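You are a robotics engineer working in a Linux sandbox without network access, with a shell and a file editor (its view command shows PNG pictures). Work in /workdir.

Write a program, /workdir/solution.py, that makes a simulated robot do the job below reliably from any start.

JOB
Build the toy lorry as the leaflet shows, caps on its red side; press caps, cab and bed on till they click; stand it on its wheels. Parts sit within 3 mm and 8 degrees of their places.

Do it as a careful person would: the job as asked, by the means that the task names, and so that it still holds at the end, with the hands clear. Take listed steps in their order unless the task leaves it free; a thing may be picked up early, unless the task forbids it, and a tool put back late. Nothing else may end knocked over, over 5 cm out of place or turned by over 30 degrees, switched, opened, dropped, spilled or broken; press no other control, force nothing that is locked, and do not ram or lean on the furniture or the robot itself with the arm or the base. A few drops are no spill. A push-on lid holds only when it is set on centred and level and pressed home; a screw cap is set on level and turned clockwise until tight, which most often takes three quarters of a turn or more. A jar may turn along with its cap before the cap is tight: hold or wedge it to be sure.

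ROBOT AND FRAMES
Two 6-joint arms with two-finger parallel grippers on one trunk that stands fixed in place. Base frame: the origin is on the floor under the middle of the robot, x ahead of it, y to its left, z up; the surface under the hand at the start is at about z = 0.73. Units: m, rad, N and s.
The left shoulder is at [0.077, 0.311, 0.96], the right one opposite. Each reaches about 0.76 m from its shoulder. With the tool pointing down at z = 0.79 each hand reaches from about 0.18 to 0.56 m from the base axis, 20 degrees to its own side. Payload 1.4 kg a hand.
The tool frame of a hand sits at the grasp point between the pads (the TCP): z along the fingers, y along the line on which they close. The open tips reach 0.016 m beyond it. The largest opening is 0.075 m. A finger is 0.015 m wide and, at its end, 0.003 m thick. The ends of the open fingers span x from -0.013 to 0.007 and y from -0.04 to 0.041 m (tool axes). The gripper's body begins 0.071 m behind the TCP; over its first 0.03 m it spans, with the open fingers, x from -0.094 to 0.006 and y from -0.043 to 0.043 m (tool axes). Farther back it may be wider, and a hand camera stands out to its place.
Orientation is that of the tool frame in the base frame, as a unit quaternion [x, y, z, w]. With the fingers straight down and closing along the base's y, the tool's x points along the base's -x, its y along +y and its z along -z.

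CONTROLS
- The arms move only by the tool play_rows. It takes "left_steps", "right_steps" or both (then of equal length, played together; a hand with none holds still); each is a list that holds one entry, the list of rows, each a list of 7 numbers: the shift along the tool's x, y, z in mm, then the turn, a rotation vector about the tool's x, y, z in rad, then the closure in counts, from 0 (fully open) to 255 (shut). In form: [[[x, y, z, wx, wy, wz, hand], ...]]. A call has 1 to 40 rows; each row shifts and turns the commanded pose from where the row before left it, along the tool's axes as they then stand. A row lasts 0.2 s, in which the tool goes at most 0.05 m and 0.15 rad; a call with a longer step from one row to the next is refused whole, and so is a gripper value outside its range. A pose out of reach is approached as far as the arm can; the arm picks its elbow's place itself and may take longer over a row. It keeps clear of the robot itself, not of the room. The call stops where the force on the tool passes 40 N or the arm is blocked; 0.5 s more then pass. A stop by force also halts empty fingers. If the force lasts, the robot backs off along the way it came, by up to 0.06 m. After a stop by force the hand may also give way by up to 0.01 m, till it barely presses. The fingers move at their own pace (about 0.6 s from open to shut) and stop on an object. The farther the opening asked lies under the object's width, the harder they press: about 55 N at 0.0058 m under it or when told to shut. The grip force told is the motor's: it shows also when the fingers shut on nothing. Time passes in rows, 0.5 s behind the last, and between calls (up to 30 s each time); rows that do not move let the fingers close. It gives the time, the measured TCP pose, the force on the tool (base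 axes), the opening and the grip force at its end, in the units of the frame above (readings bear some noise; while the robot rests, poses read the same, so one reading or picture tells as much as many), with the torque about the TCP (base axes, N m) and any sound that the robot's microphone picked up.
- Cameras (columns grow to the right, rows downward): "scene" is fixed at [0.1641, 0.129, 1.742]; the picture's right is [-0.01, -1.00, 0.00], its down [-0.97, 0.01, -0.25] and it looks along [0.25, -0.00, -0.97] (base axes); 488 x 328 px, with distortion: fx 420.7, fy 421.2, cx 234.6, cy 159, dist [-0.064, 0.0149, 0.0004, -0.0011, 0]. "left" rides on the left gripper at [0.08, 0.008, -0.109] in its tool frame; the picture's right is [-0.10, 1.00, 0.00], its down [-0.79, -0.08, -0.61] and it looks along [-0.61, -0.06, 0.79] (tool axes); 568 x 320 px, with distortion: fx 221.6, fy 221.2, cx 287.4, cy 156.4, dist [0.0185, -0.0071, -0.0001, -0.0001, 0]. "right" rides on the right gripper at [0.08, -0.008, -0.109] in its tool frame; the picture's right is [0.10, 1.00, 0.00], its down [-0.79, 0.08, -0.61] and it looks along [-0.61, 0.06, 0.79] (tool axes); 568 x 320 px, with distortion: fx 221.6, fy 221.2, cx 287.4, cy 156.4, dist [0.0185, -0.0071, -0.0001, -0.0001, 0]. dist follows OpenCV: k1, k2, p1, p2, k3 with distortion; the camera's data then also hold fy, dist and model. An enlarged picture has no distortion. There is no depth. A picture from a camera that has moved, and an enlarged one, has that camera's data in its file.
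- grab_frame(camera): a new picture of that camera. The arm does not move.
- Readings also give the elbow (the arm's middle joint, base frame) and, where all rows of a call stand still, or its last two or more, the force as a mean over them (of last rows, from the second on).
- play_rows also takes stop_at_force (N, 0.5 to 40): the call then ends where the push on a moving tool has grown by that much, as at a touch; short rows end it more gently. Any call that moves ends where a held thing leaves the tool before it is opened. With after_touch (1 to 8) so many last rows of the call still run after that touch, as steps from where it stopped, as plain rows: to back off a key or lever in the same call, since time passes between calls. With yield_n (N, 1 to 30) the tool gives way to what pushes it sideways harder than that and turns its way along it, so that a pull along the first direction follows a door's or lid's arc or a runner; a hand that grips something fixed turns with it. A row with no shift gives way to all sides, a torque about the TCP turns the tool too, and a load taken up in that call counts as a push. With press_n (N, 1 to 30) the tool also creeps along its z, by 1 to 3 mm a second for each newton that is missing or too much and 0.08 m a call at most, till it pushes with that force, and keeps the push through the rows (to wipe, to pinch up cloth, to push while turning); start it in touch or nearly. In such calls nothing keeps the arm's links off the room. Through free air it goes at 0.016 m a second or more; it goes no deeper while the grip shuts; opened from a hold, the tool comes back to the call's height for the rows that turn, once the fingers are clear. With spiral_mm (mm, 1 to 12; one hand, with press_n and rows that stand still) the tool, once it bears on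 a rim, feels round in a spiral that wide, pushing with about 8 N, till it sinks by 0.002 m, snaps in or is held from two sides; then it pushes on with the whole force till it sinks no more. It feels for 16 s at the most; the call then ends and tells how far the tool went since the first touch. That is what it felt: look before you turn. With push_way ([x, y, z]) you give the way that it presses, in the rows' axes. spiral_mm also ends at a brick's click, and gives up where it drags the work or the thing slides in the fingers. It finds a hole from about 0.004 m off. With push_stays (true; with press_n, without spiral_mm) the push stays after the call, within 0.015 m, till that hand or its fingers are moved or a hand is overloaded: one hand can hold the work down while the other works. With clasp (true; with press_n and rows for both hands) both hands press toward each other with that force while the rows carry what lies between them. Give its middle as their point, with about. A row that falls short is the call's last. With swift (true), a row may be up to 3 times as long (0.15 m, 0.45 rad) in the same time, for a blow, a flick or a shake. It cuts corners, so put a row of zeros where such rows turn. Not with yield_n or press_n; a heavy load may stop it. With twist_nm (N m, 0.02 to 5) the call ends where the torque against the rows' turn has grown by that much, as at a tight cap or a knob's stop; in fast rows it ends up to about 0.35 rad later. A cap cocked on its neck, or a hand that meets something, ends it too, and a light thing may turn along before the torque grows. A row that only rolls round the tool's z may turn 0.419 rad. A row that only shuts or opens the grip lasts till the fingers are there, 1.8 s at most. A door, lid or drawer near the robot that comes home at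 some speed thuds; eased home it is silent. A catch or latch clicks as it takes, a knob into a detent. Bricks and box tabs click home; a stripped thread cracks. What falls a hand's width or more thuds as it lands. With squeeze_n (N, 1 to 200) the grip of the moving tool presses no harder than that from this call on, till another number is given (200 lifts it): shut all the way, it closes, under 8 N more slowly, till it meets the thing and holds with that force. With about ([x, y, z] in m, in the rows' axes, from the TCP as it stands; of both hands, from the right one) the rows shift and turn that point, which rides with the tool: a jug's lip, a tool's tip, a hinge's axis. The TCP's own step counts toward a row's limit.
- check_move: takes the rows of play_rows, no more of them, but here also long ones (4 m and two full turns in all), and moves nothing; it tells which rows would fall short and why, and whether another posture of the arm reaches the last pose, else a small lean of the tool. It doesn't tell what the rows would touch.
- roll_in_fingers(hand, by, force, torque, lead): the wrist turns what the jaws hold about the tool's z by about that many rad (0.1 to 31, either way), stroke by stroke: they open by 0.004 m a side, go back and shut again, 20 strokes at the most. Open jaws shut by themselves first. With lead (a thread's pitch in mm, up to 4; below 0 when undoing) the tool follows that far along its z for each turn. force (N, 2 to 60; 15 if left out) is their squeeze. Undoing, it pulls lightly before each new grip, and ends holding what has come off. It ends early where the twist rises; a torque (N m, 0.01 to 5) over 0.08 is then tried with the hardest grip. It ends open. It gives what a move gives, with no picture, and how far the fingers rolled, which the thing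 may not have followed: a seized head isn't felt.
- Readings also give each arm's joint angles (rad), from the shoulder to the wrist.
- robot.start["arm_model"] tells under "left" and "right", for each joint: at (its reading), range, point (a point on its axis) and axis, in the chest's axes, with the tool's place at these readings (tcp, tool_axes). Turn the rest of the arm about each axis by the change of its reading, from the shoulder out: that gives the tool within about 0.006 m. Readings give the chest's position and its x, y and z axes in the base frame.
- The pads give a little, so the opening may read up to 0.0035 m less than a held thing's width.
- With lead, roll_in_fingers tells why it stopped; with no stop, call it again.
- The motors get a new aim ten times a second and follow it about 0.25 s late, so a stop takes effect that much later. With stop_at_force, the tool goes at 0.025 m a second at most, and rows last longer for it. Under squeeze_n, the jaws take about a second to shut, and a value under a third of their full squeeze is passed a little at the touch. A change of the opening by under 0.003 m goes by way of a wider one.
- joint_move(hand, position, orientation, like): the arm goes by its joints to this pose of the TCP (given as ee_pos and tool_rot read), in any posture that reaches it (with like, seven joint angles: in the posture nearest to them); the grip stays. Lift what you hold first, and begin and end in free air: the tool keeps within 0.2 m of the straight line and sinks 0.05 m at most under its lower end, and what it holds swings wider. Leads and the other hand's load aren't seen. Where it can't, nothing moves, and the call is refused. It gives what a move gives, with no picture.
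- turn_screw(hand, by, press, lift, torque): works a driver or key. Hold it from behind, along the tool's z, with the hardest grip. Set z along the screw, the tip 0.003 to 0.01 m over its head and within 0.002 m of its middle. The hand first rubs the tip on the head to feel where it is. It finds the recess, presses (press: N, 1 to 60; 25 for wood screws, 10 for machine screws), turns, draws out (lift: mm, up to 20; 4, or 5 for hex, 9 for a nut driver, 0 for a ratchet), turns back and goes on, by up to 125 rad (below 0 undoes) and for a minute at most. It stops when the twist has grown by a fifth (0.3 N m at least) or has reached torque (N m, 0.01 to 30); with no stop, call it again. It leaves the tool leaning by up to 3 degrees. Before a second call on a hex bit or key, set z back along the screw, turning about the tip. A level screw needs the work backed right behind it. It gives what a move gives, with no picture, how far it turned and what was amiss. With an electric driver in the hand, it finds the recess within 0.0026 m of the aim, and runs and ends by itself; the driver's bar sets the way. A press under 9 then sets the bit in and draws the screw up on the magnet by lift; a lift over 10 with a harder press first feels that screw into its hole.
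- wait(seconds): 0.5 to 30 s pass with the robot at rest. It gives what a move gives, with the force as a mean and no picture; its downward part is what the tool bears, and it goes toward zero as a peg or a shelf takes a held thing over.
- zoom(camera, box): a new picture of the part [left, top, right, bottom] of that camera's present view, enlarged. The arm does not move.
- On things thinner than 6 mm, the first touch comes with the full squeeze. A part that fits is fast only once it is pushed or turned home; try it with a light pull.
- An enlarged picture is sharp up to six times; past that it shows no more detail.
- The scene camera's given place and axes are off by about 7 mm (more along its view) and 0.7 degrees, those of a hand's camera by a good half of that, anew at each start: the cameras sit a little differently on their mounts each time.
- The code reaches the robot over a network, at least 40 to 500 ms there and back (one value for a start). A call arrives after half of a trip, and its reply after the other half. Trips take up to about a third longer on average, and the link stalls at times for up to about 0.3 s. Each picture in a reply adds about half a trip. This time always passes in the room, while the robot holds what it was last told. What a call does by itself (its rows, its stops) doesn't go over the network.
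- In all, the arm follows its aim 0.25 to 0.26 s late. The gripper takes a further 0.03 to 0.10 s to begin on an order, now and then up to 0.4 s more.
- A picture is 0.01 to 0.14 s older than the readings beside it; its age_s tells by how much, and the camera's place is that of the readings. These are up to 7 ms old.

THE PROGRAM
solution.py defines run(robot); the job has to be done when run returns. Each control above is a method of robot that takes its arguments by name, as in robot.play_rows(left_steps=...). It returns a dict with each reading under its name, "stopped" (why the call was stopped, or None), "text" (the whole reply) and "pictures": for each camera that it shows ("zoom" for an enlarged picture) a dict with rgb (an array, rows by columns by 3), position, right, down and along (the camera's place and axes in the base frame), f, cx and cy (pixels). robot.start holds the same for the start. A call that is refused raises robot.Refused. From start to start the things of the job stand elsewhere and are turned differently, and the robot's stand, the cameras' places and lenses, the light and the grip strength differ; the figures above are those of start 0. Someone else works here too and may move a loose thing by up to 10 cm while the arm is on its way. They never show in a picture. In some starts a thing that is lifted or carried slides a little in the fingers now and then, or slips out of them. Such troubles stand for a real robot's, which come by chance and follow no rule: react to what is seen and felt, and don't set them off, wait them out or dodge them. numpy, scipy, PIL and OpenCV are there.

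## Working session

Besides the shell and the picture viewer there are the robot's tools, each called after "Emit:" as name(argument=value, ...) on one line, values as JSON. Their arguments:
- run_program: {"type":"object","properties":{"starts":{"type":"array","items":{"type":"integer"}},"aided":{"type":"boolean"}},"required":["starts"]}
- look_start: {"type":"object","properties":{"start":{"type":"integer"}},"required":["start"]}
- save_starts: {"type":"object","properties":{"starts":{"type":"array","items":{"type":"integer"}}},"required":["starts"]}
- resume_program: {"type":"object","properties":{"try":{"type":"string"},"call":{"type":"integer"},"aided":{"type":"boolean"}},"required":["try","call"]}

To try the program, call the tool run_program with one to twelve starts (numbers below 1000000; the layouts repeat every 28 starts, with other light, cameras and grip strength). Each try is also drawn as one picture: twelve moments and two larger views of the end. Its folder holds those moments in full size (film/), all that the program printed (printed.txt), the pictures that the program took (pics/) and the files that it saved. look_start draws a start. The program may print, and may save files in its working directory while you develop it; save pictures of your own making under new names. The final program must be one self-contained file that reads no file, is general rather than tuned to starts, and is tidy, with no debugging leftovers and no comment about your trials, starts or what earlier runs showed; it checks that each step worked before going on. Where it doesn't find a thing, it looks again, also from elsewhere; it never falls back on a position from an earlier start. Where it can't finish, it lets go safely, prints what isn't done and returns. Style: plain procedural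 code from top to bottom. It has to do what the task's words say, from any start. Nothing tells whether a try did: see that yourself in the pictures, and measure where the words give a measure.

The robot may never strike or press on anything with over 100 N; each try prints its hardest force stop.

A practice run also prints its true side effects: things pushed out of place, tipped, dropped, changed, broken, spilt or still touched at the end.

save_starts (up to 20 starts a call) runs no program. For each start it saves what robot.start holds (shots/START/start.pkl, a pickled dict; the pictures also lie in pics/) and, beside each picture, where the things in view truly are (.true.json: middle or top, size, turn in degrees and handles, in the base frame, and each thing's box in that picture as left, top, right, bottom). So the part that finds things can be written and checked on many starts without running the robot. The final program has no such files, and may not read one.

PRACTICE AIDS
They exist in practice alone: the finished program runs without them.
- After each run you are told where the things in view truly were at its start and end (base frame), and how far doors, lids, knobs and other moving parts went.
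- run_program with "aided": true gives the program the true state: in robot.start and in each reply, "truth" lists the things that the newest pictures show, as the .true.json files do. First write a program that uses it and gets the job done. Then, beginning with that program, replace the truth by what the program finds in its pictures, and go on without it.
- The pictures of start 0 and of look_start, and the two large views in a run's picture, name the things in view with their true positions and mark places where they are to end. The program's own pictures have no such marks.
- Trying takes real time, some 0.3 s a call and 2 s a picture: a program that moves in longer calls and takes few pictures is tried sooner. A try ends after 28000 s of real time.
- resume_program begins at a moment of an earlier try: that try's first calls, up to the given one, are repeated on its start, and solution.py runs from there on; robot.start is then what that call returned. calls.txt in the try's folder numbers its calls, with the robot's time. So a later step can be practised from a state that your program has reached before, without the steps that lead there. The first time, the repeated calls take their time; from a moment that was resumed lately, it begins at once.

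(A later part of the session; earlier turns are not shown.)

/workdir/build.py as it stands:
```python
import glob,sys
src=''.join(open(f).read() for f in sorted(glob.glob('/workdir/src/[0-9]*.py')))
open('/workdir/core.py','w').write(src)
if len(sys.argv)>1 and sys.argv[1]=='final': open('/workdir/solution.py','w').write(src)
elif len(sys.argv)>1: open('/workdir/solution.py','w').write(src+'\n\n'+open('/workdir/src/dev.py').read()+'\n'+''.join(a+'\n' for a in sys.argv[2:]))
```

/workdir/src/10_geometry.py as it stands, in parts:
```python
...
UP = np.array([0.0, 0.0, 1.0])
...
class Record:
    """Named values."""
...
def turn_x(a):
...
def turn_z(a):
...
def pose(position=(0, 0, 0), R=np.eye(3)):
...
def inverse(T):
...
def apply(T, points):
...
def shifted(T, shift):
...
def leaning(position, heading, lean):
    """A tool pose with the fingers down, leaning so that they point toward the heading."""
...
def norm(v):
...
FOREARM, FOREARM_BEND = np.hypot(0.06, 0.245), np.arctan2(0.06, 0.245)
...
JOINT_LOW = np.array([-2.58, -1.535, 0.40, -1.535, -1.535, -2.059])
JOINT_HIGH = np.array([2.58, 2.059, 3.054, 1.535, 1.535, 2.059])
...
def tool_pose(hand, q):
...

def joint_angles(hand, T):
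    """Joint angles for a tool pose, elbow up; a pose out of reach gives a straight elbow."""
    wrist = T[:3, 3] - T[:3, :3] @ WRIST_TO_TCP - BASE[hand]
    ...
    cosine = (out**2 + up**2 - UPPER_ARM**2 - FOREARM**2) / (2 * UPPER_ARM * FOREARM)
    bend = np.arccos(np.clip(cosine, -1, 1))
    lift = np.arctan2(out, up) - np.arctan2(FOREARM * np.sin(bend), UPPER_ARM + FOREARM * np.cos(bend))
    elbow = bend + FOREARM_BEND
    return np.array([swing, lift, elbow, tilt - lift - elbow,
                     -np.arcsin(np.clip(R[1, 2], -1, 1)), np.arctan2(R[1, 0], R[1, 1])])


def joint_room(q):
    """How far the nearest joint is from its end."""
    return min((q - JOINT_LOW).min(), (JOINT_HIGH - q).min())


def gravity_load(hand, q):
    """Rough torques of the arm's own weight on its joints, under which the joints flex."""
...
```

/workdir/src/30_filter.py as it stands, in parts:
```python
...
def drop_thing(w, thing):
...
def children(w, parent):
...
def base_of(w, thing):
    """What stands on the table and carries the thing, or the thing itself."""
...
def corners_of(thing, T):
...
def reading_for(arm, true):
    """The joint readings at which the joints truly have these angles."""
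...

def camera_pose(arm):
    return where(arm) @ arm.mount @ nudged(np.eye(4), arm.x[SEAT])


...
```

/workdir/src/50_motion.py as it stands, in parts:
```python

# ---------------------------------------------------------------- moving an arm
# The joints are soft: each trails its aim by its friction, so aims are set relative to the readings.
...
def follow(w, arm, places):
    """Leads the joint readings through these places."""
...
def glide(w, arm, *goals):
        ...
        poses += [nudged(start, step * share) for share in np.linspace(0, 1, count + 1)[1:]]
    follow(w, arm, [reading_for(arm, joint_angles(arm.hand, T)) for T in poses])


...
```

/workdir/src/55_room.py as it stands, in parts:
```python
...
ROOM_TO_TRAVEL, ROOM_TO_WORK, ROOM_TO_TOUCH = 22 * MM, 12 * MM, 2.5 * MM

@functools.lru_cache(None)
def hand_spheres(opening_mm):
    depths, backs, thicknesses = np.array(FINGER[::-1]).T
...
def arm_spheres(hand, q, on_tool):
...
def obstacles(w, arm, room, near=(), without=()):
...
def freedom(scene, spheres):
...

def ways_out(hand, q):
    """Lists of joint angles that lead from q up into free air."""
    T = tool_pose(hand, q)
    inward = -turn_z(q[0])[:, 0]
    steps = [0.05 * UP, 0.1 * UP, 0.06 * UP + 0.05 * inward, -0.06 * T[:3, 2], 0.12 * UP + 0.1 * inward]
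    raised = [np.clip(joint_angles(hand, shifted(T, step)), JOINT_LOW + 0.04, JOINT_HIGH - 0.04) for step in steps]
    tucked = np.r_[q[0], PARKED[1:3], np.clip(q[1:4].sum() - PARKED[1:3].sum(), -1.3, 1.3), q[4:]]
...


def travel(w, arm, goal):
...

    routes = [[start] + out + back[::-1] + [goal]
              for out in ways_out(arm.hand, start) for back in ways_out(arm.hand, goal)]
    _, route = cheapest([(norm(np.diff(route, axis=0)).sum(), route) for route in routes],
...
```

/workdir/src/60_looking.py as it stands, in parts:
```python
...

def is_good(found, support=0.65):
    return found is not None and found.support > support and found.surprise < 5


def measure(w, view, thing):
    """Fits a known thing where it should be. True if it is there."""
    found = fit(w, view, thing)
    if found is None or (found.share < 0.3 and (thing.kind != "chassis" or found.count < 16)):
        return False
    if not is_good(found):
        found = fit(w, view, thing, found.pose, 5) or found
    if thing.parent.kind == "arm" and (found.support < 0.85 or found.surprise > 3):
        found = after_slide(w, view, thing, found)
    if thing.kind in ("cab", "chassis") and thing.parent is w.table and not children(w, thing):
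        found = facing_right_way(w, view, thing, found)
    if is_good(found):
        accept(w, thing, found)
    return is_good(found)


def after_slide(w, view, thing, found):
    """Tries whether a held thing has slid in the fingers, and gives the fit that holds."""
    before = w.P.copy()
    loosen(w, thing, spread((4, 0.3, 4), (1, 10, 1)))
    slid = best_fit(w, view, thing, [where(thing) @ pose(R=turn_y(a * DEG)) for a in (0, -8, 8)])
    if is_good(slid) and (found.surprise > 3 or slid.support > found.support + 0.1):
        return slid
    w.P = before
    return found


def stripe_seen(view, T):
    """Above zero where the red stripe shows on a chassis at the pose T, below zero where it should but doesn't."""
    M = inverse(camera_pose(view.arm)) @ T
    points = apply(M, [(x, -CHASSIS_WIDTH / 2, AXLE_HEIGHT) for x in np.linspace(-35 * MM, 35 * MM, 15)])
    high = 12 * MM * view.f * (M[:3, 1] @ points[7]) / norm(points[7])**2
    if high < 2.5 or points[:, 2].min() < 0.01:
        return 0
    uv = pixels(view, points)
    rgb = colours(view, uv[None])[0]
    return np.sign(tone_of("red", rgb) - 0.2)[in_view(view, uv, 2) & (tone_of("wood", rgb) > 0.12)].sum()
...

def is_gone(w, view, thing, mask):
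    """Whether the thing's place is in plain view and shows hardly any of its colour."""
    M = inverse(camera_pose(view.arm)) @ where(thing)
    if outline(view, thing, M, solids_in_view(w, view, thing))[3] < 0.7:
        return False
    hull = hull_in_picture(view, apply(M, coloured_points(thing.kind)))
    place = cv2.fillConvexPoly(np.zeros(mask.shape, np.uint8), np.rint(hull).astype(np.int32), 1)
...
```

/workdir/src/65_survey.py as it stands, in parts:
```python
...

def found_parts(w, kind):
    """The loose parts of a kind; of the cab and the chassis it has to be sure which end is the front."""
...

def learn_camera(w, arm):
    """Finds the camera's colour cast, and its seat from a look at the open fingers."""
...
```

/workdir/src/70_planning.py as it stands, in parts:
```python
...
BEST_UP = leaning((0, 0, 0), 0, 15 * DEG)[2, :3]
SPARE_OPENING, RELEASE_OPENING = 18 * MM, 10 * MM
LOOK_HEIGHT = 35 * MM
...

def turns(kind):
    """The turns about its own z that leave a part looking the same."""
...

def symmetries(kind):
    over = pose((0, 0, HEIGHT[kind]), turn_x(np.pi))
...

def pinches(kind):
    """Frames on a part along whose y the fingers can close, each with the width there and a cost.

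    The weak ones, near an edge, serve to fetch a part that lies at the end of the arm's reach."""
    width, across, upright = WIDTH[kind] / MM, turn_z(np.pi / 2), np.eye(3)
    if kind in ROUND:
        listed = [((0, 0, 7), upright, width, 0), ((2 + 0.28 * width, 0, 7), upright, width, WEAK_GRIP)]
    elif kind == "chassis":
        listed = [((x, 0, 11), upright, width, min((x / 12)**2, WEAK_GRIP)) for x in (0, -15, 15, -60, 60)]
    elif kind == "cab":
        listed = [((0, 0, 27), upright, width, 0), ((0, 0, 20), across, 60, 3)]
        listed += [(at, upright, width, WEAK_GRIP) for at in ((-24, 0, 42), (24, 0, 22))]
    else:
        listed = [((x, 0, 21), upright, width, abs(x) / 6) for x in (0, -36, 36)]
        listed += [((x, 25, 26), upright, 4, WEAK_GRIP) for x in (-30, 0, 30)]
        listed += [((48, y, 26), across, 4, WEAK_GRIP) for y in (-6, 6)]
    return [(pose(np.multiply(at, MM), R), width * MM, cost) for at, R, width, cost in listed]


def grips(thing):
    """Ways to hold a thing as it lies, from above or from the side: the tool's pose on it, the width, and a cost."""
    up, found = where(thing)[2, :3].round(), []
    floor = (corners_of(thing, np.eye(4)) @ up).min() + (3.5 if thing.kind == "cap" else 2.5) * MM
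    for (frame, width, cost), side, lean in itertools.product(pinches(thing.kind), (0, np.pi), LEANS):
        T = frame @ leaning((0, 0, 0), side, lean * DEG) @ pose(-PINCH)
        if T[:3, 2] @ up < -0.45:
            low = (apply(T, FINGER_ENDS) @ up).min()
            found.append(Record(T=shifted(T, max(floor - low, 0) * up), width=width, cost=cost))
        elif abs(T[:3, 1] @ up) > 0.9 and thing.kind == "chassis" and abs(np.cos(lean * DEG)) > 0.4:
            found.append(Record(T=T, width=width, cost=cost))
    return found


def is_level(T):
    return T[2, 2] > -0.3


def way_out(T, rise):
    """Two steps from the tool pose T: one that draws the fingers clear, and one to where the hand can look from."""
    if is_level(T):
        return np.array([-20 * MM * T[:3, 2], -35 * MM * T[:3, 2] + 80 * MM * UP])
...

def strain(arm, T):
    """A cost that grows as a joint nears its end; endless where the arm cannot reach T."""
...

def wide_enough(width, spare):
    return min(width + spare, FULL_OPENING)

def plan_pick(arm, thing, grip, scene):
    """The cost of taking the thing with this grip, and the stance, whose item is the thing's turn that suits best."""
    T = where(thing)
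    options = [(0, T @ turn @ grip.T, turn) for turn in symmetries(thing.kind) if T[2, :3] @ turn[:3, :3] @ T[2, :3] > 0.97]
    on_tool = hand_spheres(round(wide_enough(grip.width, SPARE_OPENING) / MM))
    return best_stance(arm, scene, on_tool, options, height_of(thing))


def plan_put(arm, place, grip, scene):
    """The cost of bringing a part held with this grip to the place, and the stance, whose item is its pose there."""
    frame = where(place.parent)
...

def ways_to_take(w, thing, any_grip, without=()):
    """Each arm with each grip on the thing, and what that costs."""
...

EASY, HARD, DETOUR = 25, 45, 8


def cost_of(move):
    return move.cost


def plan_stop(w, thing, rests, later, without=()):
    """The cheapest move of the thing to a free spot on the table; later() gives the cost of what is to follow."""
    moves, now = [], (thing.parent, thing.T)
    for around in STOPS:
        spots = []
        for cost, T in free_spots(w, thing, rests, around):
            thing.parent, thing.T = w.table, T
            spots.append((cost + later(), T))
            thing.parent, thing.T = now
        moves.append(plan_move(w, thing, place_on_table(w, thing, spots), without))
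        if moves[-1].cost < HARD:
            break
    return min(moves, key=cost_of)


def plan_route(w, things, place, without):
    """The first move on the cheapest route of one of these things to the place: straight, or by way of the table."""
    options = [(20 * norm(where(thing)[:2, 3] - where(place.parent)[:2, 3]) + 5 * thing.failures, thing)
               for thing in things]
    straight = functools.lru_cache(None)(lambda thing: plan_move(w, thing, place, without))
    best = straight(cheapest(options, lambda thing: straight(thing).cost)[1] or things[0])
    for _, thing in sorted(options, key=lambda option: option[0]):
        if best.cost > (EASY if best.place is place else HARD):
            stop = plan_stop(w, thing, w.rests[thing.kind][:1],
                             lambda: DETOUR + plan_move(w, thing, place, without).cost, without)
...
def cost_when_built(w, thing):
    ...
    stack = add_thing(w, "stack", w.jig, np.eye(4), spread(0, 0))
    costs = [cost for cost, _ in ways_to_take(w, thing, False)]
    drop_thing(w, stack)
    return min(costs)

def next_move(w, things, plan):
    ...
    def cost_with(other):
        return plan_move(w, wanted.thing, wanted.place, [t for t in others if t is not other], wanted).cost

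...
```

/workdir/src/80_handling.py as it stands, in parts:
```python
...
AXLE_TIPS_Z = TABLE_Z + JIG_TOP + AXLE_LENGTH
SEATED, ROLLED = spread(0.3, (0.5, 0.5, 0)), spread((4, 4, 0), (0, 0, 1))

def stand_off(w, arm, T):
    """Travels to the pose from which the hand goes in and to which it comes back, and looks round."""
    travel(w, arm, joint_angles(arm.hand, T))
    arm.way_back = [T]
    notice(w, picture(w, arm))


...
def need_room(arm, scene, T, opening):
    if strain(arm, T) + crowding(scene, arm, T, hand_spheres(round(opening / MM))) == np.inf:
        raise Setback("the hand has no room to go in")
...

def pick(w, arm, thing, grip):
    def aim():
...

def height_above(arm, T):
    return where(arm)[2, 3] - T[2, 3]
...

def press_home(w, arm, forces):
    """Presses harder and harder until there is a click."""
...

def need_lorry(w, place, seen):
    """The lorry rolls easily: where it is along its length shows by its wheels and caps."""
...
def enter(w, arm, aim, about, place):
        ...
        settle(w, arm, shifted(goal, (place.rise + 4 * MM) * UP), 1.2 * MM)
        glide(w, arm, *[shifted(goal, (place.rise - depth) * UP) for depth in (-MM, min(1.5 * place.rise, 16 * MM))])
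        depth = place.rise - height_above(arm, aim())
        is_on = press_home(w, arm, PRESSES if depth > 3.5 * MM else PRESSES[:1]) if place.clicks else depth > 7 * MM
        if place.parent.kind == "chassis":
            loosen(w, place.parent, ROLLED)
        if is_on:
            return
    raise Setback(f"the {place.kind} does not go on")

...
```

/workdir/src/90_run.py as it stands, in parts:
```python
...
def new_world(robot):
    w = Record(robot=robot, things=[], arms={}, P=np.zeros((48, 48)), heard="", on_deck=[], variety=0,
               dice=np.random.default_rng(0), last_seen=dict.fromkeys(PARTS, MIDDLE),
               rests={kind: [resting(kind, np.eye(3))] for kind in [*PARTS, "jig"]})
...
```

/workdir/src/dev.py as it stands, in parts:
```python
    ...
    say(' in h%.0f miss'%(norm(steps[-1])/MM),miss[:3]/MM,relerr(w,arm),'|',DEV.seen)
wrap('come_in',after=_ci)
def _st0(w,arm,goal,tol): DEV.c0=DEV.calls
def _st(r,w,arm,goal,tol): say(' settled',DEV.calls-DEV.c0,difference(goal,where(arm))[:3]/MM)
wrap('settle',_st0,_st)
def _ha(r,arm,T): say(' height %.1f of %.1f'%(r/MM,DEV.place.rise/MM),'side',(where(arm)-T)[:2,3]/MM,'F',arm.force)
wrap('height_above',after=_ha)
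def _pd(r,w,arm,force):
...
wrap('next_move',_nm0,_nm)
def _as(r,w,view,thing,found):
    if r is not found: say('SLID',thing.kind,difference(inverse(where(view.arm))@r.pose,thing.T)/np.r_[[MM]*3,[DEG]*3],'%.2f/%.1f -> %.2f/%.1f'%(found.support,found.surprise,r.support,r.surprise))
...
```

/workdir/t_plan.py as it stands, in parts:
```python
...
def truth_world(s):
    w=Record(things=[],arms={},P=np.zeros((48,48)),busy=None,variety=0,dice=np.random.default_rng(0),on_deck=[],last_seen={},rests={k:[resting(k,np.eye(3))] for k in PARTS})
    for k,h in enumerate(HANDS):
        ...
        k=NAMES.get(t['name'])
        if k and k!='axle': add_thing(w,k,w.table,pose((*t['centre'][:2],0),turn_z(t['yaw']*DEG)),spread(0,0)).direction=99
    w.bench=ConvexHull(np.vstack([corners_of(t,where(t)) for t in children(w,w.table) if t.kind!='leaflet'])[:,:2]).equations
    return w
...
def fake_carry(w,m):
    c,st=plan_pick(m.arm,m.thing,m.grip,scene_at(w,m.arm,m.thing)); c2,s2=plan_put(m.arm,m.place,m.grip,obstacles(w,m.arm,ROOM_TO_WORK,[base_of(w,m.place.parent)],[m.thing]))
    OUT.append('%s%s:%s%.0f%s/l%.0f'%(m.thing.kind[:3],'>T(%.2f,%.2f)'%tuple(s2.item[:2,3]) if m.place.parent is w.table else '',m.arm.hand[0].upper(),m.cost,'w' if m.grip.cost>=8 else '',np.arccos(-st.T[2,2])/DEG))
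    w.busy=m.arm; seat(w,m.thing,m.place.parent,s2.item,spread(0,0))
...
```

View /workdir/v/m.png

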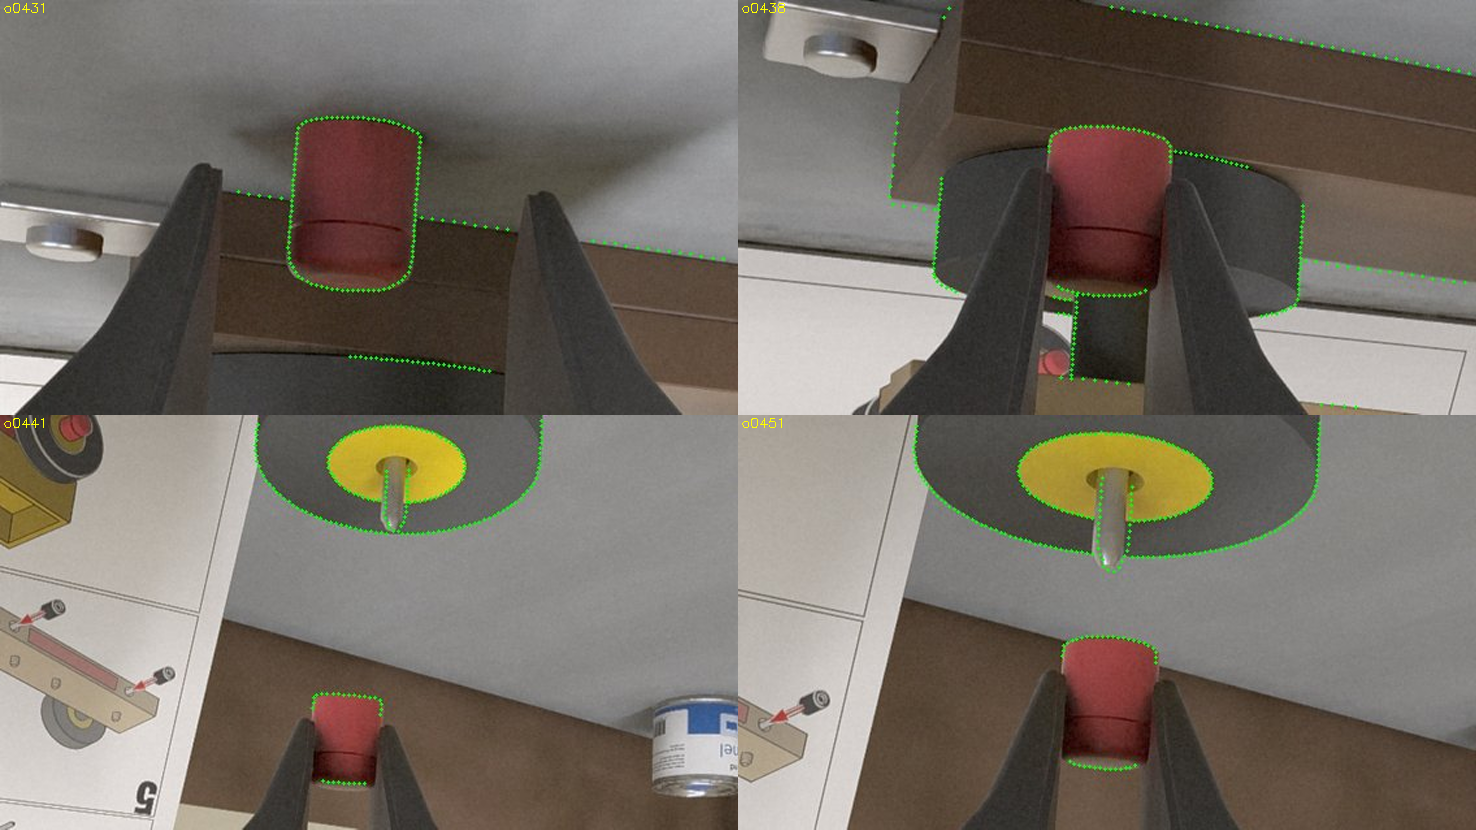

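```bash
cd /workdir; for s in 2 1 7; do echo == $s; grep -n "STEP\|SETBACK\|NOTICED\|PICK\|CRASH" runs/021_start$s/log.txt | tail -22 | cut -c1-150; done
```

```text
== 2
280: 532   662 NOTICED bed [ 601.6 -254.3   -0. ] [-0. -0.  1.] 1 (0.95, 0.54, 1.0)
283: 533   662 PICK bed right [ 602.  -254.9  730. ] up [-0. -0.  1.] dir 0 gripcost 0.0 w54
285: 537   667 SETBACK the bed is not where it was
287: 546   679 NOTICED bed [ 601.8 -253.9   -0. ] [ 0. -0.  1.] 1 (0.88, 0.1, 1.0)
290: 547   679 PICK bed right [ 601.9 -255.   730. ] up [0. 0. 1.] dir 0 gripcost 0.0 w54
292: 551   684 SETBACK the bed is not where it was
294: 560   695 NOTICED bed [ 601.8 -254.7   -0. ] [-0.  0.  1.] 1 (0.9, 0.46, 1.0)
297: 561   695 PICK bed right [ 602.1 -255.3  730. ] up [-0. -0.  1.] dir 0 gripcost 0.0 w54
299: 565   700 SETBACK the bed is not where it was
301: 574   712 NOTICED bed [ 601.4 -254.8   -0. ] [0. 0. 1.] 1 (0.9, 0.91, 1.0)
304: 575   712 PICK bed right [ 601.7 -255.2  730. ] up [-0. -0.  1.] dir 0 gripcost 0.0 w54
306: 579   717 SETBACK the bed is not where it was
308: 588   729 NOTICED bed [ 601.6 -255.1   -0. ] [-0.  0.  1.] 1 (0.9, 0.33, 1.0)
311: 589   729 PICK bed right [ 601.7 -255.7  730. ] up [-0. -0.  1.] dir 0 gripcost 0.0 w54
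313: 593   734 SETBACK the bed is not where it was
315: 602   745 NOTICED bed [ 601.6 -254.8   -0. ] [0. 0. 1.] 1 (0.88, 0.41, 1.0)
318: 603   745 PICK bed right [ 601.8 -255.4  730. ] up [-0. -0.  1.] dir 0 gripcost 0.0 w54
320: 607   750 SETBACK the bed is not where it was
322: 616   762 NOTICED bed [ 601.6 -255.3   -0. ] [-0. -0.  1.] 1 (0.88, 0.84, 1.0)
325: 617   762 PICK bed right [ 601.6 -255.8  730. ] up [-0. -0.  1.] dir 0 gripcost 0.0 w54
327: 621   767 SETBACK the bed is not where it was
328: 621   767 STEP 16 clear_hands cpu 104
== 1
123: 355   483 NOTICED spacer [178.1 349.8  -0. ] [-0. -0.  1.] 1 (1.0, 0.02, 1.0)
126: 356   483 PICK spacer left [178.2 350.3 730. ] up [ 0. -0.  1.] dir 0 gripcost 0.0 w11
128: 360   488 SETBACK the spacer is not where it was
130: 366   495 NOTICED spacer [178.4 349.8  -0. ] [ 0. -0.  1.] 1 (1.0, 0.02, 1.0)
133: 367   495 PICK spacer left [178.2 349.8 730. ] up [ 0. -0.  1.] dir 0 gripcost 0.0 w11
135: 371   500 SETBACK the spacer is not where it was
137: 377   508 NOTICED spacer [178.7 349.7  -0. ] [ 0. -0.  1.] 1 (1.0, 0.03, 1.0)
140: 378   508 PICK spacer left [178.3 349.6 730. ] up [0. 0. 1.] dir 0 gripcost 0.0 w11
145: 390   520 SETBACK the spacer does not show between the fingers
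147: 396   529 NOTICED spacer [178.6 350.1  -0. ] [-0. -0.  1.] 1 (1.0, 0.02, 1.0)
150: 397   529 PICK spacer left [178.7 349.9 730. ] up [-0. -0.  1.] dir 0 gripcost 0.0 w11
152: 401   534 SETBACK the spacer is not where it was
154: 407   541 NOTICED spacer [178.7 349.9  -0. ] [ 0. -0.  1.] 1 (1.0, 0.02, 1.0)
157: 408   541 PICK spacer left [178.7 350.1 730. ] up [ 0. -0.  1.] dir 0 gripcost 0.0 w11
159: 412   546 SETBACK the spacer is not where it was
161: 418   554 NOTICED spacer [178.8 349.6  -0. ] [ 0. -0.  1.] 1 (1.0, 0.02, 1.0)
164: 419   554 PICK spacer left [178.8 349.9 730. ] up [ 0. -0.  1.] dir 0 gripcost 0.0 w11
166: 423   558 SETBACK the spacer is not where it was
168: 429   566 NOTICED spacer [179.  350.3  -0. ] [ 0. -0.  1.] 1 (1.0, 0.03, 1.0)
171: 430   566 PICK spacer left [178.9 350.1 730. ] up [ 0. -0.  1.] dir 0 gripcost 0.0 w11
173: 434   571 SETBACK the spacer is not where it was
174: 434   571 STEP 9 clear_hands cpu 89
== 7
188: 371   516 NOTICED spacer [417.9 -46.4   0. ] [0. 0. 1.] 1 (0.88, 0.01, 0.67)
191: 372   516 PICK cap right [679.4  26.  730. ] up [0. 0. 1.] dir 0 gripcost 0.0 w12
196: 382   530 SETBACK the cap does not show between the fingers
198: 396   557 NOTICED cap [679.7  26.2  -0. ] [0. 0. 1.] 1 (1.0, 0.01, 1.0)
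201: 397   557 PICK cap right [679.2  25.6 730. ] up [-0.  0.  1.] dir 0 gripcost 0.0 w12
206: 408   572 SETBACK the cap does not show between the fingers
208: 422   599 NOTICED cap [679.9  25.9  -0. ] [0. 0. 1.] 1 (1.0, 0.01, 1.0)
211: 423   599 PICK cap right [679.1  25.4 730. ] up [-0.  0.  1.] dir 0 gripcost 0.0 w12
216: 434   615 SETBACK the cap does not show between the fingers
218: 448   642 NOTICED cap [679.8  25.6  -0. ] [ 0. -0.  1.] 1 (1.0, 0.01, 1.0)
221: 449   642 PICK cap right [679.   25.2 730. ] up [-0.  0.  1.] dir 0 gripcost 0.0 w12
226: 462   660 SETBACK the cap does not show between the fingers
228: 476   687 NOTICED cap [679.8  26.1  -0. ] [0. 0. 1.] 1 (1.0, 0.01, 1.0)
231: 477   687 PICK cap right [679.   25.5 730. ] up [-0.  0.  1.] dir 0 gripcost 0.0 w12
236: 490   704 SETBACK the cap does not show between the fingers
238: 504   731 NOTICED cap [679.6  26.   -0. ] [ 0. -0.  1.] 1 (1.0, 0.01, 1.0)
241: 505   731 PICK cap right [679.   25.5 730. ] up [-0.  0.  1.] dir 0 gripcost 0.0 w12
246: 515   746 SETBACK the cap does not show between the fingers
248: 529   772 NOTICED cap [679.4  26.   -0. ] [0. 0. 1.] 1 (1.0, 0.01, 1.0)
251: 530   772 PICK cap right [678.8  25.5 730. ] up [-0. -0.  1.] dir 0 gripcost 0.0 w12
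256: 543   790 SETBACK the cap does not show between the fingers
257: 543   790 STEP 13 clear_hands cpu 102
```

```bash
cd /workdir; export OMP_NUM_THREADS=1; python3 build.py; cat > v/d2.py <<'E'
exec(open('/workdir/t_replay.py').read())
for call in (523,537,551):
    view,w=state_at('021_start2',call)
    t=loose(w,'bed')[0]; f=fit(w,view,t); print(brief(f), difference(f.pose,where(t))/np.r_[[MM]*3,[DEG]*3], t.seen)
    P=w.P.copy()
    loosen(w,t,spread((4,4,0),(0,0,3))); f=fit(w,view,t); print(' loosened',brief(f), difference(f.pose,where(t))/np.r_[[MM]*3,[DEG]*3])
    w.P=P.copy(); r=view.arm.rows[PASSING]; w.P[r,r]+=(3*PASSING_SPREAD)**2; f=fit(w,view,t); print(' arm',brief(f), difference(f.pose,where(t))/np.r_[[MM]*3,[DEG]*3])
    print((view.q/DEG).round(), view.arm.x[OFFSET]/DEG, view.arm.x[FLEX]*1e3)
show(w,view,'m.png',[(t,f.pose)])
E
python3 v/d2.py
```

```text
Setback: the bed is not where it was.
sup 1.00 sur 6.9 share 0.68 n 163 con 0.75 [ 2.6 -3.4 -0.7 -0.  -0.2 -0.1] 43
 loosened sup 1.00 sur 1.7 share 0.68 n 163 con 0.75 [ 2.7 -3.7 -0.9  0.  -0.1 -0.1]
 arm sup 1.00 sur 1.4 share 0.68 n 163 con 0.74 [ 2.8 -3.7 -1.1  0.1 -0.2 -0.1]
[ 7. 61. 48. 58. 25. 59.] [ 2.  -1.2  0.  -2.1  1.2 -1.2] [0.  1.7 0.5 3.5 9.3 0. ]
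Setback: the bed is not where it was.
Setback: the bed is not where it was.
sup 1.00 sur 6.5 share 0.69 n 164 con 0.75 [ 2.8 -3.7 -0.8  0.1 -0.1 -0.1] 3
 loosened sup 1.00 sur 1.5 share 0.69 n 164 con 0.75 [ 2.9 -3.8 -0.9  0.1  0.  -0.1]
 arm sup 1.00 sur 1.6 share 0.69 n 164 con 0.75 [ 3.  -3.8 -1.   0.1 -0.1 -0.1]
[ 7. 61. 48. 57. 25. 60.] [ 2.  -1.2  0.  -2.   1.2 -1.2] [ 0.   1.7  0.4  3.5 11.7  0. ]
Setback: the bed is not where it was.
Setback: the bed is not where it was.
Setback: the bed is not where it was.
sup 1.00 sur 6.6 share 0.68 n 163 con 0.74 [ 2.7 -3.6 -0.4  0.1 -0.1 -0.1] 3
 loosened sup 1.00 sur 1.2 share 0.68 n 163 con 0.75 [ 2.8 -3.7 -0.5  0.  -0.  -0.1]
 arm sup 1.00 sur 1.5 share 0.68 n 163 con 0.75 [ 2.8 -3.7 -0.6  0.1 -0.1 -0.1]
[ 7. 61. 49. 56. 25. 59.] [ 2.  -1.2  0.  -2.   1.2 -1.2] [ 0.   1.7  0.4  3.2 13.5  0. ]
```

View /workdir/v/m.png

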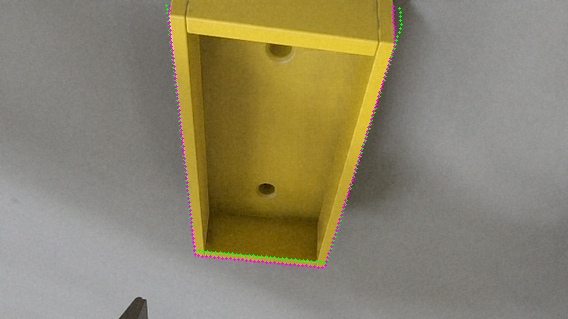

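```bash
cd /workdir; rm -rf src_bak2; cp -r src src_bak2; cat > v/ed.py <<'E'
import sys
def edit(name,*pairs):
    p='/workdir/src/'+name; s=open(p).read()
    for a,b in zip(pairs[::2],pairs[1::2]):
        assert s.count(a)==1,(name,s.count(a),a)
        s=s.replace(a,b)
    open(p,'w').write(s)
def swap(name,start,end,new):
    """Replaces from the line that begins with start up to (not including) the one that begins with end."""
    p='/workdir/src/'+name; s=open(p).read()
    assert s.count('\n'+start)==1,(start,s.count('\n'+start))
    i=s.index('\n'+start)+1; j=s.index('\n'+end,i)+1 if end else len(s)
    open(p,'w').write(s[:i]+new+s[j:])
E
cat > v/e1.py <<'E'
exec(open('/workdir/v/ed.py').read())
edit('10_geometry.py',
'''def joint_angles(hand, T):
    """Joint angles for a tool pose, elbow up; a pose out of reach gives a straight elbow."""''',
'''def joint_angles(hand, T, straightest=FOREARM_BEND):
    """Joint angles for a tool pose, elbow up. A pose out of reach is approached with the elbow at its straightest."""''',
'''    bend = np.arccos(np.clip(cosine, -1, 1))
''','''    bend = max(np.arccos(min(max(cosine, -1), 1)), straightest - FOREARM_BEND)
''',
'''-np.arcsin(np.clip(R[1, 2], -1, 1)), np.arctan2(R[1, 0], R[1, 1])])''',
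'''-np.arctan2(R[1, 2], np.hypot(R[1, 0], R[1, 1])), np.arctan2(R[1, 0], R[1, 1])])''',
'''def joint_room(q):
    """How far the nearest joint is from its end."""
    return min((q - JOINT_LOW).min(), (JOINT_HIGH - q).min())


''','')
edit('30_filter.py','''def camera_pose(arm):''','''def joints_toward(arm, T):
    """The true joint angles that bring the tool to T, or as near to it as the elbow allows."""
    return joint_angles(arm.hand, T, JOINT_LOW[2] + 0.035 + max(arm.x[OFFSET][2], 0))


def camera_pose(arm):''')
edit('50_motion.py','reading_for(arm, joint_angles(arm.hand, T)) for T in poses','reading_for(arm, joints_toward(arm, T)) for T in poses')
edit('55_room.py','''def ways_out(hand, q):''','''def ways_out(arm, q):''','''    T = tool_pose(hand, q)
    inward''','''    T = tool_pose(arm.hand, q)
    inward''','np.clip(joint_angles(hand, shifted(T, step)), JOINT_LOW','np.clip(joints_toward(arm, shifted(T, step)), JOINT_LOW',
'''    routes = [[start] + out + back[::-1] + [goal]
              for out in ways_out(arm.hand, start) for back in ways_out(arm.hand, goal)]''',
'''    routes = [[start] + out + back[::-1] + [goal] for out in ways_out(arm, start) for back in ways_out(arm, goal)]''')
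swap('70_planning.py','SPARE_OPENING','def turns','''RELEASE_OPENING = 10 * MM
LOOK_HEIGHT = 35 * MM
CAMERA_ON_TOOL = np.array([80, 0, -109]) * MM
MAKESHIFT, HIDDEN, EASY, HARD, DETOUR = 8, 10, 25, 45, 8


''')
swap('70_planning.py','def pinches','def is_level','''def pinches(kind):
    """Frames on a part along whose y the fingers can close, each with the width there and a cost."""
    width, across, upright = WIDTH[kind] / MM, turn_z(np.pi / 2), np.eye(3)
    if kind in ROUND:
        listed = [((0, 0, 7), upright, width, 0), ((2 + 0.28 * width, 0, 10), upright, width, MAKESHIFT)]
    elif kind == "chassis":
        listed = [((x, 0, 11), upright, width, min((x / 12)**2, MAKESHIFT)) for x in (0, -15, 15, -60, 60)]
    elif kind == "cab":
        listed = [((0, 0, 27), upright, width, 0), ((0, 0, 20), across, 60, 3)]
        listed += [(at, upright, width, MAKESHIFT) for at in ((-24, 0, 42), (24, 0, 22))]
    else:
        listed = [((x, 0, 21), upright, width, abs(x) / 6) for x in (0, -36, 36)]
        listed += [((x, 25, 26), upright, 4, MAKESHIFT) for x in (-30, 0, 30)]
        listed += [((48, y, 26), across, 4, MAKESHIFT) for y in (-6, 6)]
    return [(pose(np.multiply(at, MM), R), width * MM, cost) for at, R, width, cost in listed]


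def skews(kind, width):
    """Small turns of the hand that the part follows as the fingers shut, each with a cost."""
    tilt, twist = min(20 * DEG, 8 * MM / width), (5 if kind in ROUND else 12) * DEG
    return [(pose(R=turn_z(b * twist) @ turn_x(a * tilt)), 2 * abs(a) + 2 * abs(b) * (kind not in ROUND))
            for a in (0, -1, 1) for b in (0, -1, 1)]


def grips(thing, makeshift):
    """Ways to hold a thing as it lies: the tool's pose on it before the fingers shut (entry) and after (T).

    The makeshift ones, near an edge or askew, serve to fetch a part that lies where it is hard to reach."""
    up, found = where(thing)[2, :3].round(), []
    floor = (corners_of(thing, np.eye(4)) @ up).min() + (3.5 if thing.kind == "cap" else 2.5) * MM
    leans = [*range(-180, 180, 5 if makeshift else 10), 45, 53.5, 58]
    for (frame, width, cost), side, lean in itertools.product(pinches(thing.kind), (0, np.pi), leans):
        opening = wide_enough(width, (13 if makeshift else 18) * MM)
        ends = np.vstack([FINGER_ENDS + (0, y, 0) for y in (-opening / 2, opening / 2)])
        square = frame @ leaning((0, 0, 0), side, lean * DEG) @ pose(-PINCH)
        from_side = thing.kind == "chassis" and abs(square[:3, 1] @ up) > 0.9 and abs(np.cos(lean * DEG)) > 0.4
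        if (square[:3, 2] @ up < -0.45 or from_side) and (makeshift or cost < MAKESHIFT):
            for skew, extra in skews(thing.kind, width)[:None if makeshift and not from_side else 1]:
                turn = frame @ skew @ inverse(frame)
                entry = turn @ square
                entry = shifted(entry, max(floor - (apply(entry, ends) @ up).min(), 0) * up)
                found.append(Record(entry=entry, T=inverse(turn) @ entry, width=width, opening=opening,
                                    cost=cost + extra + makeshift * MAKESHIFT / 2))
    return found


''')
swap('70_planning.py','def strain','def wide_enough','''def strain(arm, q):
    """A cost that grows as a joint nears its end; endless beyond."""
    read = q - arm.x[OFFSET]
    room = np.minimum(np.minimum(q, read) - JOINT_LOW, JOINT_HIGH - np.maximum(q, read)) - [0, 0, 0, 0, 0.12, 0]
    return np.inf if room.min() < 0.03 else np.sum(0.12 / room)


def crowding(scene, arm, q, on_tool):
    """A cost that grows as the arm comes near things; endless where it would touch them."""
    free = freedom(scene, arm_spheres(arm.hand, q, on_tool))
    return np.inf if free.min() < 0.1 else np.sum(2 * np.maximum(1 - free, 0) / free**2)


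def is_hidden(scene, T, point):
    """Whether something stands between this point and the camera of a hand at T."""
    cone = np.linspace((*point, 2 * MM), (*apply(T, CAMERA_ON_TOOL), 12 * MM), 24)
    return freedom(scene, cone[3:]).min() < 0


def best_stance(arm, scene, on_tool, options, rise, slide=None, watched=None):
    """The cheapest of these (cost, tool pose, item) to come in to. A part that is put has a slide."""
    def path_cost(stance):
        heights = np.linspace(stance.low, rise, 2 + int((rise - stance.low) / (25 * MM)))
        steps = list(np.outer([*heights, rise + LOOK_HEIGHT], UP))
        if is_level(stance.T):
            steps = steps[:1 if slide is None else None] + list(steps[0] + way_out(stance.T, rise))
        worst = 0
        for q in (joints_toward(arm, shifted(stance.T, step)) for step in steps):
            if worst < np.inf:
                worst = max(worst, crowding(scene, arm, q, on_tool) + strain(arm, q) / 2)
        looking = shifted(stance.T, steps[-2])
        return worst + HIDDEN * (worst < np.inf and watched is not None and is_hidden(scene, looking, watched))

    stances = []
    for cost, T, item in options:
        cost += 8 * norm(T[2, :3] - BEST_UP)**2 + strain(arm, joint_angles(arm.hand, shifted(T, rise * UP))) / 4
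        for low in np.arange(0, (slide or 0) + MM, 6 * MM) if cost < np.inf else ():
            lowest = strain(arm, joint_angles(arm.hand, shifted(T, low * UP)))
            stances.append((cost + low / (15 * MM) + lowest / 4, Record(T=T, item=item, low=low)))
    return cheapest(stances, path_cost)


''')
swap('70_planning.py','def plan_pick','def plan_put','''def plan_pick(arm, thing, grip, scene):
    """The cost of taking the thing with this grip, and the stance, whose item is the thing's turn that suits best."""
    T, corners = where(thing), corners_of(thing, where(thing))
    options = [(0, T @ turn @ grip.entry, turn) for turn in symmetries(thing.kind)
               if T[2, :3] @ turn[:3, :3] @ T[2, :3] > 0.97]
    top = None if children(thing) else (*corners.mean(0)[:2], corners[:, 2].max())
    return best_stance(arm, scene, hand_spheres(round(grip.opening / MM)), options, height_of(thing), watched=top)


'''.replace('None if children(thing) else ',''))
swap('70_planning.py','def ways_to_take','# ------','''def ways_to_take(w, thing, makeshift, without=()):
    """Each arm with each grip on the thing that it can come in to, and what that costs."""
    found = []
    for arm in w.arms.values():
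        scene = scene_at(w, arm, thing, without)
        for grip in grips(thing, makeshift):
            cost = grip.cost + 0.7 * (arm is not w.busy) + w.variety * w.dice.random()
            found.append((cost + plan_pick(arm, thing, grip, scene)[0], (arm, grip)))
    return [way for way in found if way[0] < np.inf]


def plan_move(w, thing, place, without=(), ways=None):
    """The cheapest way for one arm to take the thing to the place, as if the things in `without` were gone."""
    scenes = {arm: obstacles(w, arm, ROOM_TO_WORK, [base_of(w, place.parent)], [thing, *without])
              for arm in w.arms.values()}
    ways = ways_to_take(w, thing, False, without) if ways is None else ways
    cost, way = cheapest(ways, lambda way: plan_put(way[0], place, way[1], scenes[way[0]])[0])
    arm, grip = way or (None, None)
    return Record(cost=cost, thing=thing, place=place, arm=arm, grip=grip)


''')
swap('70_planning.py','EASY, HARD','def plan_route','''
def cost_of(move):
    return move.cost


def least_cost(ways):
    return min([cost for cost, _ in ways], default=np.inf)


def plan_stop(w, thing, rests, later, without=()):
    """The cheapest move of the thing to a free spot on the table; later() gives the cost of what is to follow."""
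    moves, now = [], (thing.parent, thing.T)
    ways = ways_to_take(w, thing, False, without)
    if least_cost(ways) > EASY / 2 and not children(w, thing):
        ways += ways_to_take(w, thing, True, without)
    for around in STOPS:
        spots = []
        for cost, T in free_spots(w, thing, rests, around):
            thing.parent, thing.T = w.table, T
            spots.append((cost + later(), T))
            thing.parent, thing.T = now
        moves.append(plan_move(w, thing, place_on_table(w, thing, spots), without, ways))
        if moves[-1].cost < least_cost(ways) + EASY:
            break
    return min(moves, key=cost_of)


''')
edit('70_planning.py','''    costs = [cost for cost, _ in ways_to_take(w, thing, False)]
    drop_thing(w, stack)
    return min(costs)''','''    cost = least_cost(ways_to_take(w, thing, False))
    drop_thing(w, stack)
    return cost''',
'''        return plan_move(w, wanted.thing, wanted.place, [t for t in others if t is not other], wanted).cost''',
'''        without = [thing for thing in others if thing is not other]
        taking = plan_pick(wanted.arm, wanted.thing, wanted.grip, scene_at(w, wanted.arm, wanted.thing, without))[0]
        return plan_move(w, wanted.thing, wanted.place, without, [(taking, (wanted.arm, wanted.grip))]).cost''',
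'''def turns(kind):''','''@functools.lru_cache(None)
def turns(kind):''','''def symmetries(kind):''','''@functools.lru_cache(None)
def symmetries(kind):''')
edit('80_handling.py','travel(w, arm, joint_angles(arm.hand, T))','travel(w, arm, joints_toward(arm, T))',
'''    if strain(arm, T) + crowding(scene, arm, T, hand_spheres(round(opening / MM))) == np.inf:''',
'''    q = joints_toward(arm, T)
    if strain(arm, q) + crowding(scene, arm, q, hand_spheres(round(opening / MM))) == np.inf:''')
E
python3 v/e1.py && python3 build.py && grep -n "SPARE_OPENING\|WEAK_GRIP\|LEANS" src/*.py
```

```text
src/80_handling.py:74:    set_opening(w, arm, wide_enough(grip.width, SPARE_OPENING))
```

```bash
cd /workdir; cat > v/e2.py <<'E'
exec(open('/workdir/v/ed.py').read())
edit('70_planning.py','''                entry = shifted(entry, max(floor - (apply(entry, ends) @ up).min(), 0) * up)
''','''                if not from_side:
                    entry = shifted(entry, max(floor - (apply(entry, ends) @ up).min(), 0) * up)
''','''    top = (*corners.mean(0)[:2], corners[:, 2].max())
''','''    top = None if is_level(T @ grip.entry) else (*corners.mean(0)[:2], corners[:, 2].max())
''')
swap('60_looking.py','def is_good','def stripe_seen','''def is_good(found, support=0.65):
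    return found is not None and found.support > support and found.surprise < 5


def measure(w, view, thing):
    """Fits a known thing where it should be. True if it is there."""
    found = fit(w, view, thing)
    if found is None or (found.share < 0.3 and (thing.kind not in ("chassis", "axle") or found.count < 16)):
        return False
    if not is_good(found):
        found = fit(w, view, thing, found.pose, 5) or found
    is_held, is_small = thing.parent.kind == "arm", thing.kind in ("spacer", "cap")
    if is_held and (found.support < (0.55 if is_small else 0.85) or found.surprise > 3):
        found = after_slide(w, view, thing, found, 2 if is_small else 10)
    elif found.support > 0.8 and found.surprise > 4:
        found = after_nudge(w, view, thing, found)
    if thing.kind in ("cab", "chassis") and thing.parent is w.table and not children(w, thing):
        found = facing_right_way(w, view, thing, found)
    if not is_good(found, 0.55 if is_held else 0.65):
        return False
    accept(w, thing, found)
    return True


def after_slide(w, view, thing, found, degrees):
    """Tries whether a held thing has slid in the fingers, and gives the fit that holds."""
    before = w.P.copy()
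    loosen(w, thing, spread((4, 0.3, 4), (1, degrees, 1)))
    slid = best_fit(w, view, thing, [where(thing) @ pose(R=turn_y(a * degrees * DEG)) for a in (0, -0.8, 0.8)])
    if is_good(slid) and (found.surprise > 3 or slid.support > found.support + 0.1):
        return slid
    w.P = before
    return found


def after_nudge(w, view, thing, found):
    """Tries whether a thing that shows plainly beside its place was nudged, or the arm is off; gives the fit that holds."""
    before, rows, base = w.P.copy(), view.arm.rows[PASSING], base_of(w, thing)
    w.P[rows, rows] += (2 * PASSING_SPREAD)**2
    if base.kind != "jig":
        loosen(w, base, lying_spread(base.kind, base.T) / 10)
    again = fit(w, view, thing, found.pose, 4)
    if is_good(again, 0.8):
        return again
    w.P = before
    return found


''')
edit('60_looking.py','''def is_gone(w, view, thing, mask):
    """Whether the thing's place is in plain view and shows hardly any of its colour."""
    M = inverse(camera_pose(view.arm)) @ where(thing)
    if outline(view, thing, M, solids_in_view(w, view, thing))[3] < 0.7:
        return False
    hull''','''def share_in_view(w, view, thing):
    return outline(view, thing, inverse(camera_pose(view.arm)) @ where(thing), solids_in_view(w, view, thing))[3]


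def is_gone(w, view, thing, mask):
    """Whether the thing's place is in plain view and shows hardly any of its colour."""
    if share_in_view(w, view, thing) < 0.7:
        return False
    M = inverse(camera_pose(view.arm)) @ where(thing)
    hull''')
swap('65_survey.py','def found_parts','def learn_camera','''def is_sure(thing):
    """One glimpse may be of a shadow; of the cab and the chassis it also has to be sure which end is the front."""
    return thing.seen > 2 and (thing.kind not in ("cab", "chassis") or thing.direction > 12)


def look_round(w, arm, about=None):
    """Takes in what is in view, and looks closely at parts that have hardly been seen so far."""
    view = picture(w, arm, about)
    notice(w, view)
    for thing in [thing for kind in PARTS for thing in loose(w, kind) if thing.seen < 3]:
        if share_in_view(w, view, thing) > 0.5:
            thing.seen += 1
            if not measure(w, picture(w, arm, corners_of(thing, where(thing))), thing):
                drop_thing(w, thing)


def search(w, kind, count):
    """Looks over the table until so many parts of the kind are sure: first where one was seen, and round the jig."""
    for thing in loose(w, kind):
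        if not is_sure(thing):
            w.last_seen[kind] = where(thing)[:2, 3]
    square = np.array([(x, y, 0) for x in (-0.1, 0.1) for y in (-0.1, 0.1)])
    for arm, look in looks_toward(w, w.last_seen.setdefault(kind, where(w.jig)[:2, 3])):
        for spot in (None, w.last_seen[kind], where(w.jig)[:2, 3]):
            if sum(map(is_sure, loose(w, kind))) >= count:
                return
            if spot is None:
                look_from(w, arm, look)
            look_round(w, arm, None if spot is None else square + (*spot, TABLE_Z))


def find(w, kind):
    search(w, kind, 1)
    if not loose(w, kind):
        raise Setback(f"no {kind} is to be seen")
    return [thing for thing in loose(w, kind) if is_sure(thing)] or loose(w, kind)


''')
edit('90_run.py','last_seen=dict.fromkeys(PARTS, MIDDLE)','last_seen={}')
edit('80_handling.py','''    notice(w, picture(w, arm))
''','''    look_round(w, arm)
''')
swap('80_handling.py','def pick','def height_above','''def check_on(w, arm, thing):
    """Looks closely at a thing that is to be taken. True if it shows; it is lost if its place shows without it."""
    if thing in w.things:
        view = picture(w, arm, corners_of(thing, where(thing)))
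        if thing in measure_all(w, view):
            return True
        if not is_gone(w, view, thing, colour_masks(view)[thing.kind]):
            return False
    lose(w, thing, "is not where it was")


def pick(w, arm, thing, grip):
    def aim():
        return where(thing) @ grip.entry

    call_on(w, arm)
    _, stance = plan_pick(arm, thing, grip, scene_at(w, arm, thing))
    thing.T = thing.T @ stance.item
    clear, far = way_out(aim(), height_of(thing))
    lift = norm(clear)
    if base_of(w, thing) is w.jig and not children(w, thing):
        lift = AXLE_TIPS_Z - corners_of(thing, where(thing))[:, 2].min()
    set_opening(w, arm, grip.opening)
    stand_off(w, arm, shifted(aim(), far))
    shown = check_on(w, arm, thing)
    need_room(arm, scene_at(w, arm, thing), aim(), arm.opening)
    for step in [(clear + far) / 2, clear] if is_level(aim()) else [clear]:
        glide(w, arm, shifted(aim(), step))
        shown |= check_on(w, arm, thing)
    if not shown:
        lose(w, thing, "does not show under the fingers")
    arm.way_back.insert(0, shifted(aim(), clear))
    glide(w, arm, shifted(aim(), 5 * MM * clear / norm(clear)))
    for tolerance in (1.5 * MM, 2.2 * MM):
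        check_on(w, arm, thing)
        settle(w, arm, aim(), tolerance)
    take_hold(w, arm, thing, grip)
    arm.way_back = [shifted(where(arm), (lift + 15 * MM) * UP)]
    back_out(w, arm)
    measure_all(w, picture(w, arm, corners_of(thing, where(thing))))


''')
swap('80_handling.py','def press_home','def need_lorry','''def press_home(w, arm, home, rise):
    """Presses harder and harder until there is a click, as long as the part is neither on a rim nor beside its seat."""
    for force in PRESSES:
        if has_clicked(w):
            break
        push_down(w, arm, force)
        if not -3 * MM < height_above(arm, home) < rise - 3.5 * MM:
            break
    push_down(w, arm, 0)
    return has_clicked(w)


''')
edit('80_handling.py','''        glide(w, arm, *[shifted(goal, (place.rise - depth) * UP) for depth in (-MM, min(1.5 * place.rise, 16 * MM))])
        depth = place.rise - height_above(arm, aim())
        is_on = press_home(w, arm, PRESSES if depth > 3.5 * MM else PRESSES[:1]) if place.clicks else depth > 7 * MM
        if place.parent.kind == "chassis":
            loosen(w, place.parent, ROLLED)
        if is_on:
            return
''','''        glide(w, arm, *[shifted(goal, (place.rise - depth * MM) * UP) for depth in (-1, 10.5)])
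        if place.clicks:
            is_on = press_home(w, arm, goal, place.rise)
        else:
            if height_above(arm, goal) < place.rise - 2.5 * MM:
                glide(w, arm, shifted(goal, (place.rise - 17 * MM) * UP))
            is_on = height_above(arm, goal) < place.rise - 7 * MM
        for thing in [place.parent] if place.parent.kind != "jig" else w.axles:
            loosen(w, thing, ROLLED if thing.kind == "chassis" else SWAYED)
        if is_on:
            return
''','''SEATED, ROLLED = spread(0.3, (0.5, 0.5, 0)), spread((4, 4, 0), (0, 0, 1))''',
'''SEATED, ROLLED, SWAYED = spread(0.3, (0.5, 0.5, 0)), spread((4, 4, 0), (0, 0, 1)), spread(0, (0.4, 0.4, 0))''')
edit('dev.py',"""wrap('come_in',after=_ci)""","""wrap('come_in',after=_ci)
def _co(r,w,arm,thing): say(' check',r,'tool z %.0f'%((where(arm)[2,3]-TABLE_Z)/MM),'|',DEV.seen)
wrap('check_on',after=_co)
def _an(r,w,view,thing,found):
    if r is not found: say('NUDGED',thing.kind,difference(r.pose,where(thing))/np.r_[[MM]*3,[DEG]*3],'%.2f/%.1f -> %.2f/%.1f'%(found.support,found.surprise,r.support,r.surprise))
wrap('after_nudge',after=_an)""",'def _as(r,w,view,thing,found):','def _as(r,w,view,thing,found,deg):')
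E
python3 v/e2.py && python3 build.py && export OMP_NUM_THREADS=1 && sed -i "s/'w' if m.grip.cost>=8/'w' if m.grip.cost>=4/; s/\.direction=99/.__dict__.update(direction=99,seen=9)/" t_plan.py && python3 - <<'E'
s=open('/workdir/t_plan.py').read()
s=s.replace("    w.bench=","    for p in {5:[(0.533,0.026)],6:[(0.532,0.074)]}.get(s,[]): add_thing(w,'spacer',w.table,pose((*p,0)),spread(0,0)).seen=9\n    w.bench=")
open('/workdir/t_plan.py','w').write(s)
E
(timeout 560 python3 t_plan.py 3 5 > v/p1.txt 2>&1 &) ; timeout 560 python3 t_plan.py 8 6; sleep 5; cat v/p1.txt
```

```text
8 whe>T(0.42,0.00):L31w/l51 whe:L5/l45 whe:R6/l45 spa:L6/l45 spa:R7/l45 cha:R18/l20 spa:L6/l45 spa:L9/l54 whe:L6/l45 whe:L9/l50 cap:L6/l45 cap:R6/l45 cha>T(0.47,0.00):R21/l90 cab:R1/l20 bed:R2/l20 22s
6 spa>T(0.40,0.28):L25w/l22 whe:L3/l20 whe:L3/l30 spa:L2/l30 spa:L2/l30 cha:L21/l10 spa:L1/l20 spa:L2/l30 whe:L1/l20 whe:L2/l30 cap:L1/l20 cap:R2/l20 cha>T(0.35,0.08):R23/l90 cab:R5/l20 bed:R1/l20 40s
3 whe>T(0.45,0.08):R7/l30 whe>T(0.55,-0.17):R27w/l41 whe:L4/l30 whe:R4/l30 spa:L3/l30 spa:L4/l40 cha:L19/l0 spa:L2/l30 spa:L4/l40 whe:L2/l30 whe:L4/l40 cap:L2/l30 cap:R3/l30 cha>T(0.38,0.00):R20/l90 cab:R1/l20 bed:R1/l10 26s
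5 spa>T(0.32,0.10):R6/l30 spa>T(0.42,-0.05):L27w/l22 whe:L3/l20 whe:L5/l40 spa:L2/l30 spa:R3/l20 cha:L19/l0 spa:L1/l20 spa:R2/l20 whe:L2/l20 whe:L4/l30 cap:R3/l30 cap:R1/l20 cha>T(0.42,0.15):L24/l90 cab:R2/l20 bed:R4/l40 35s
```

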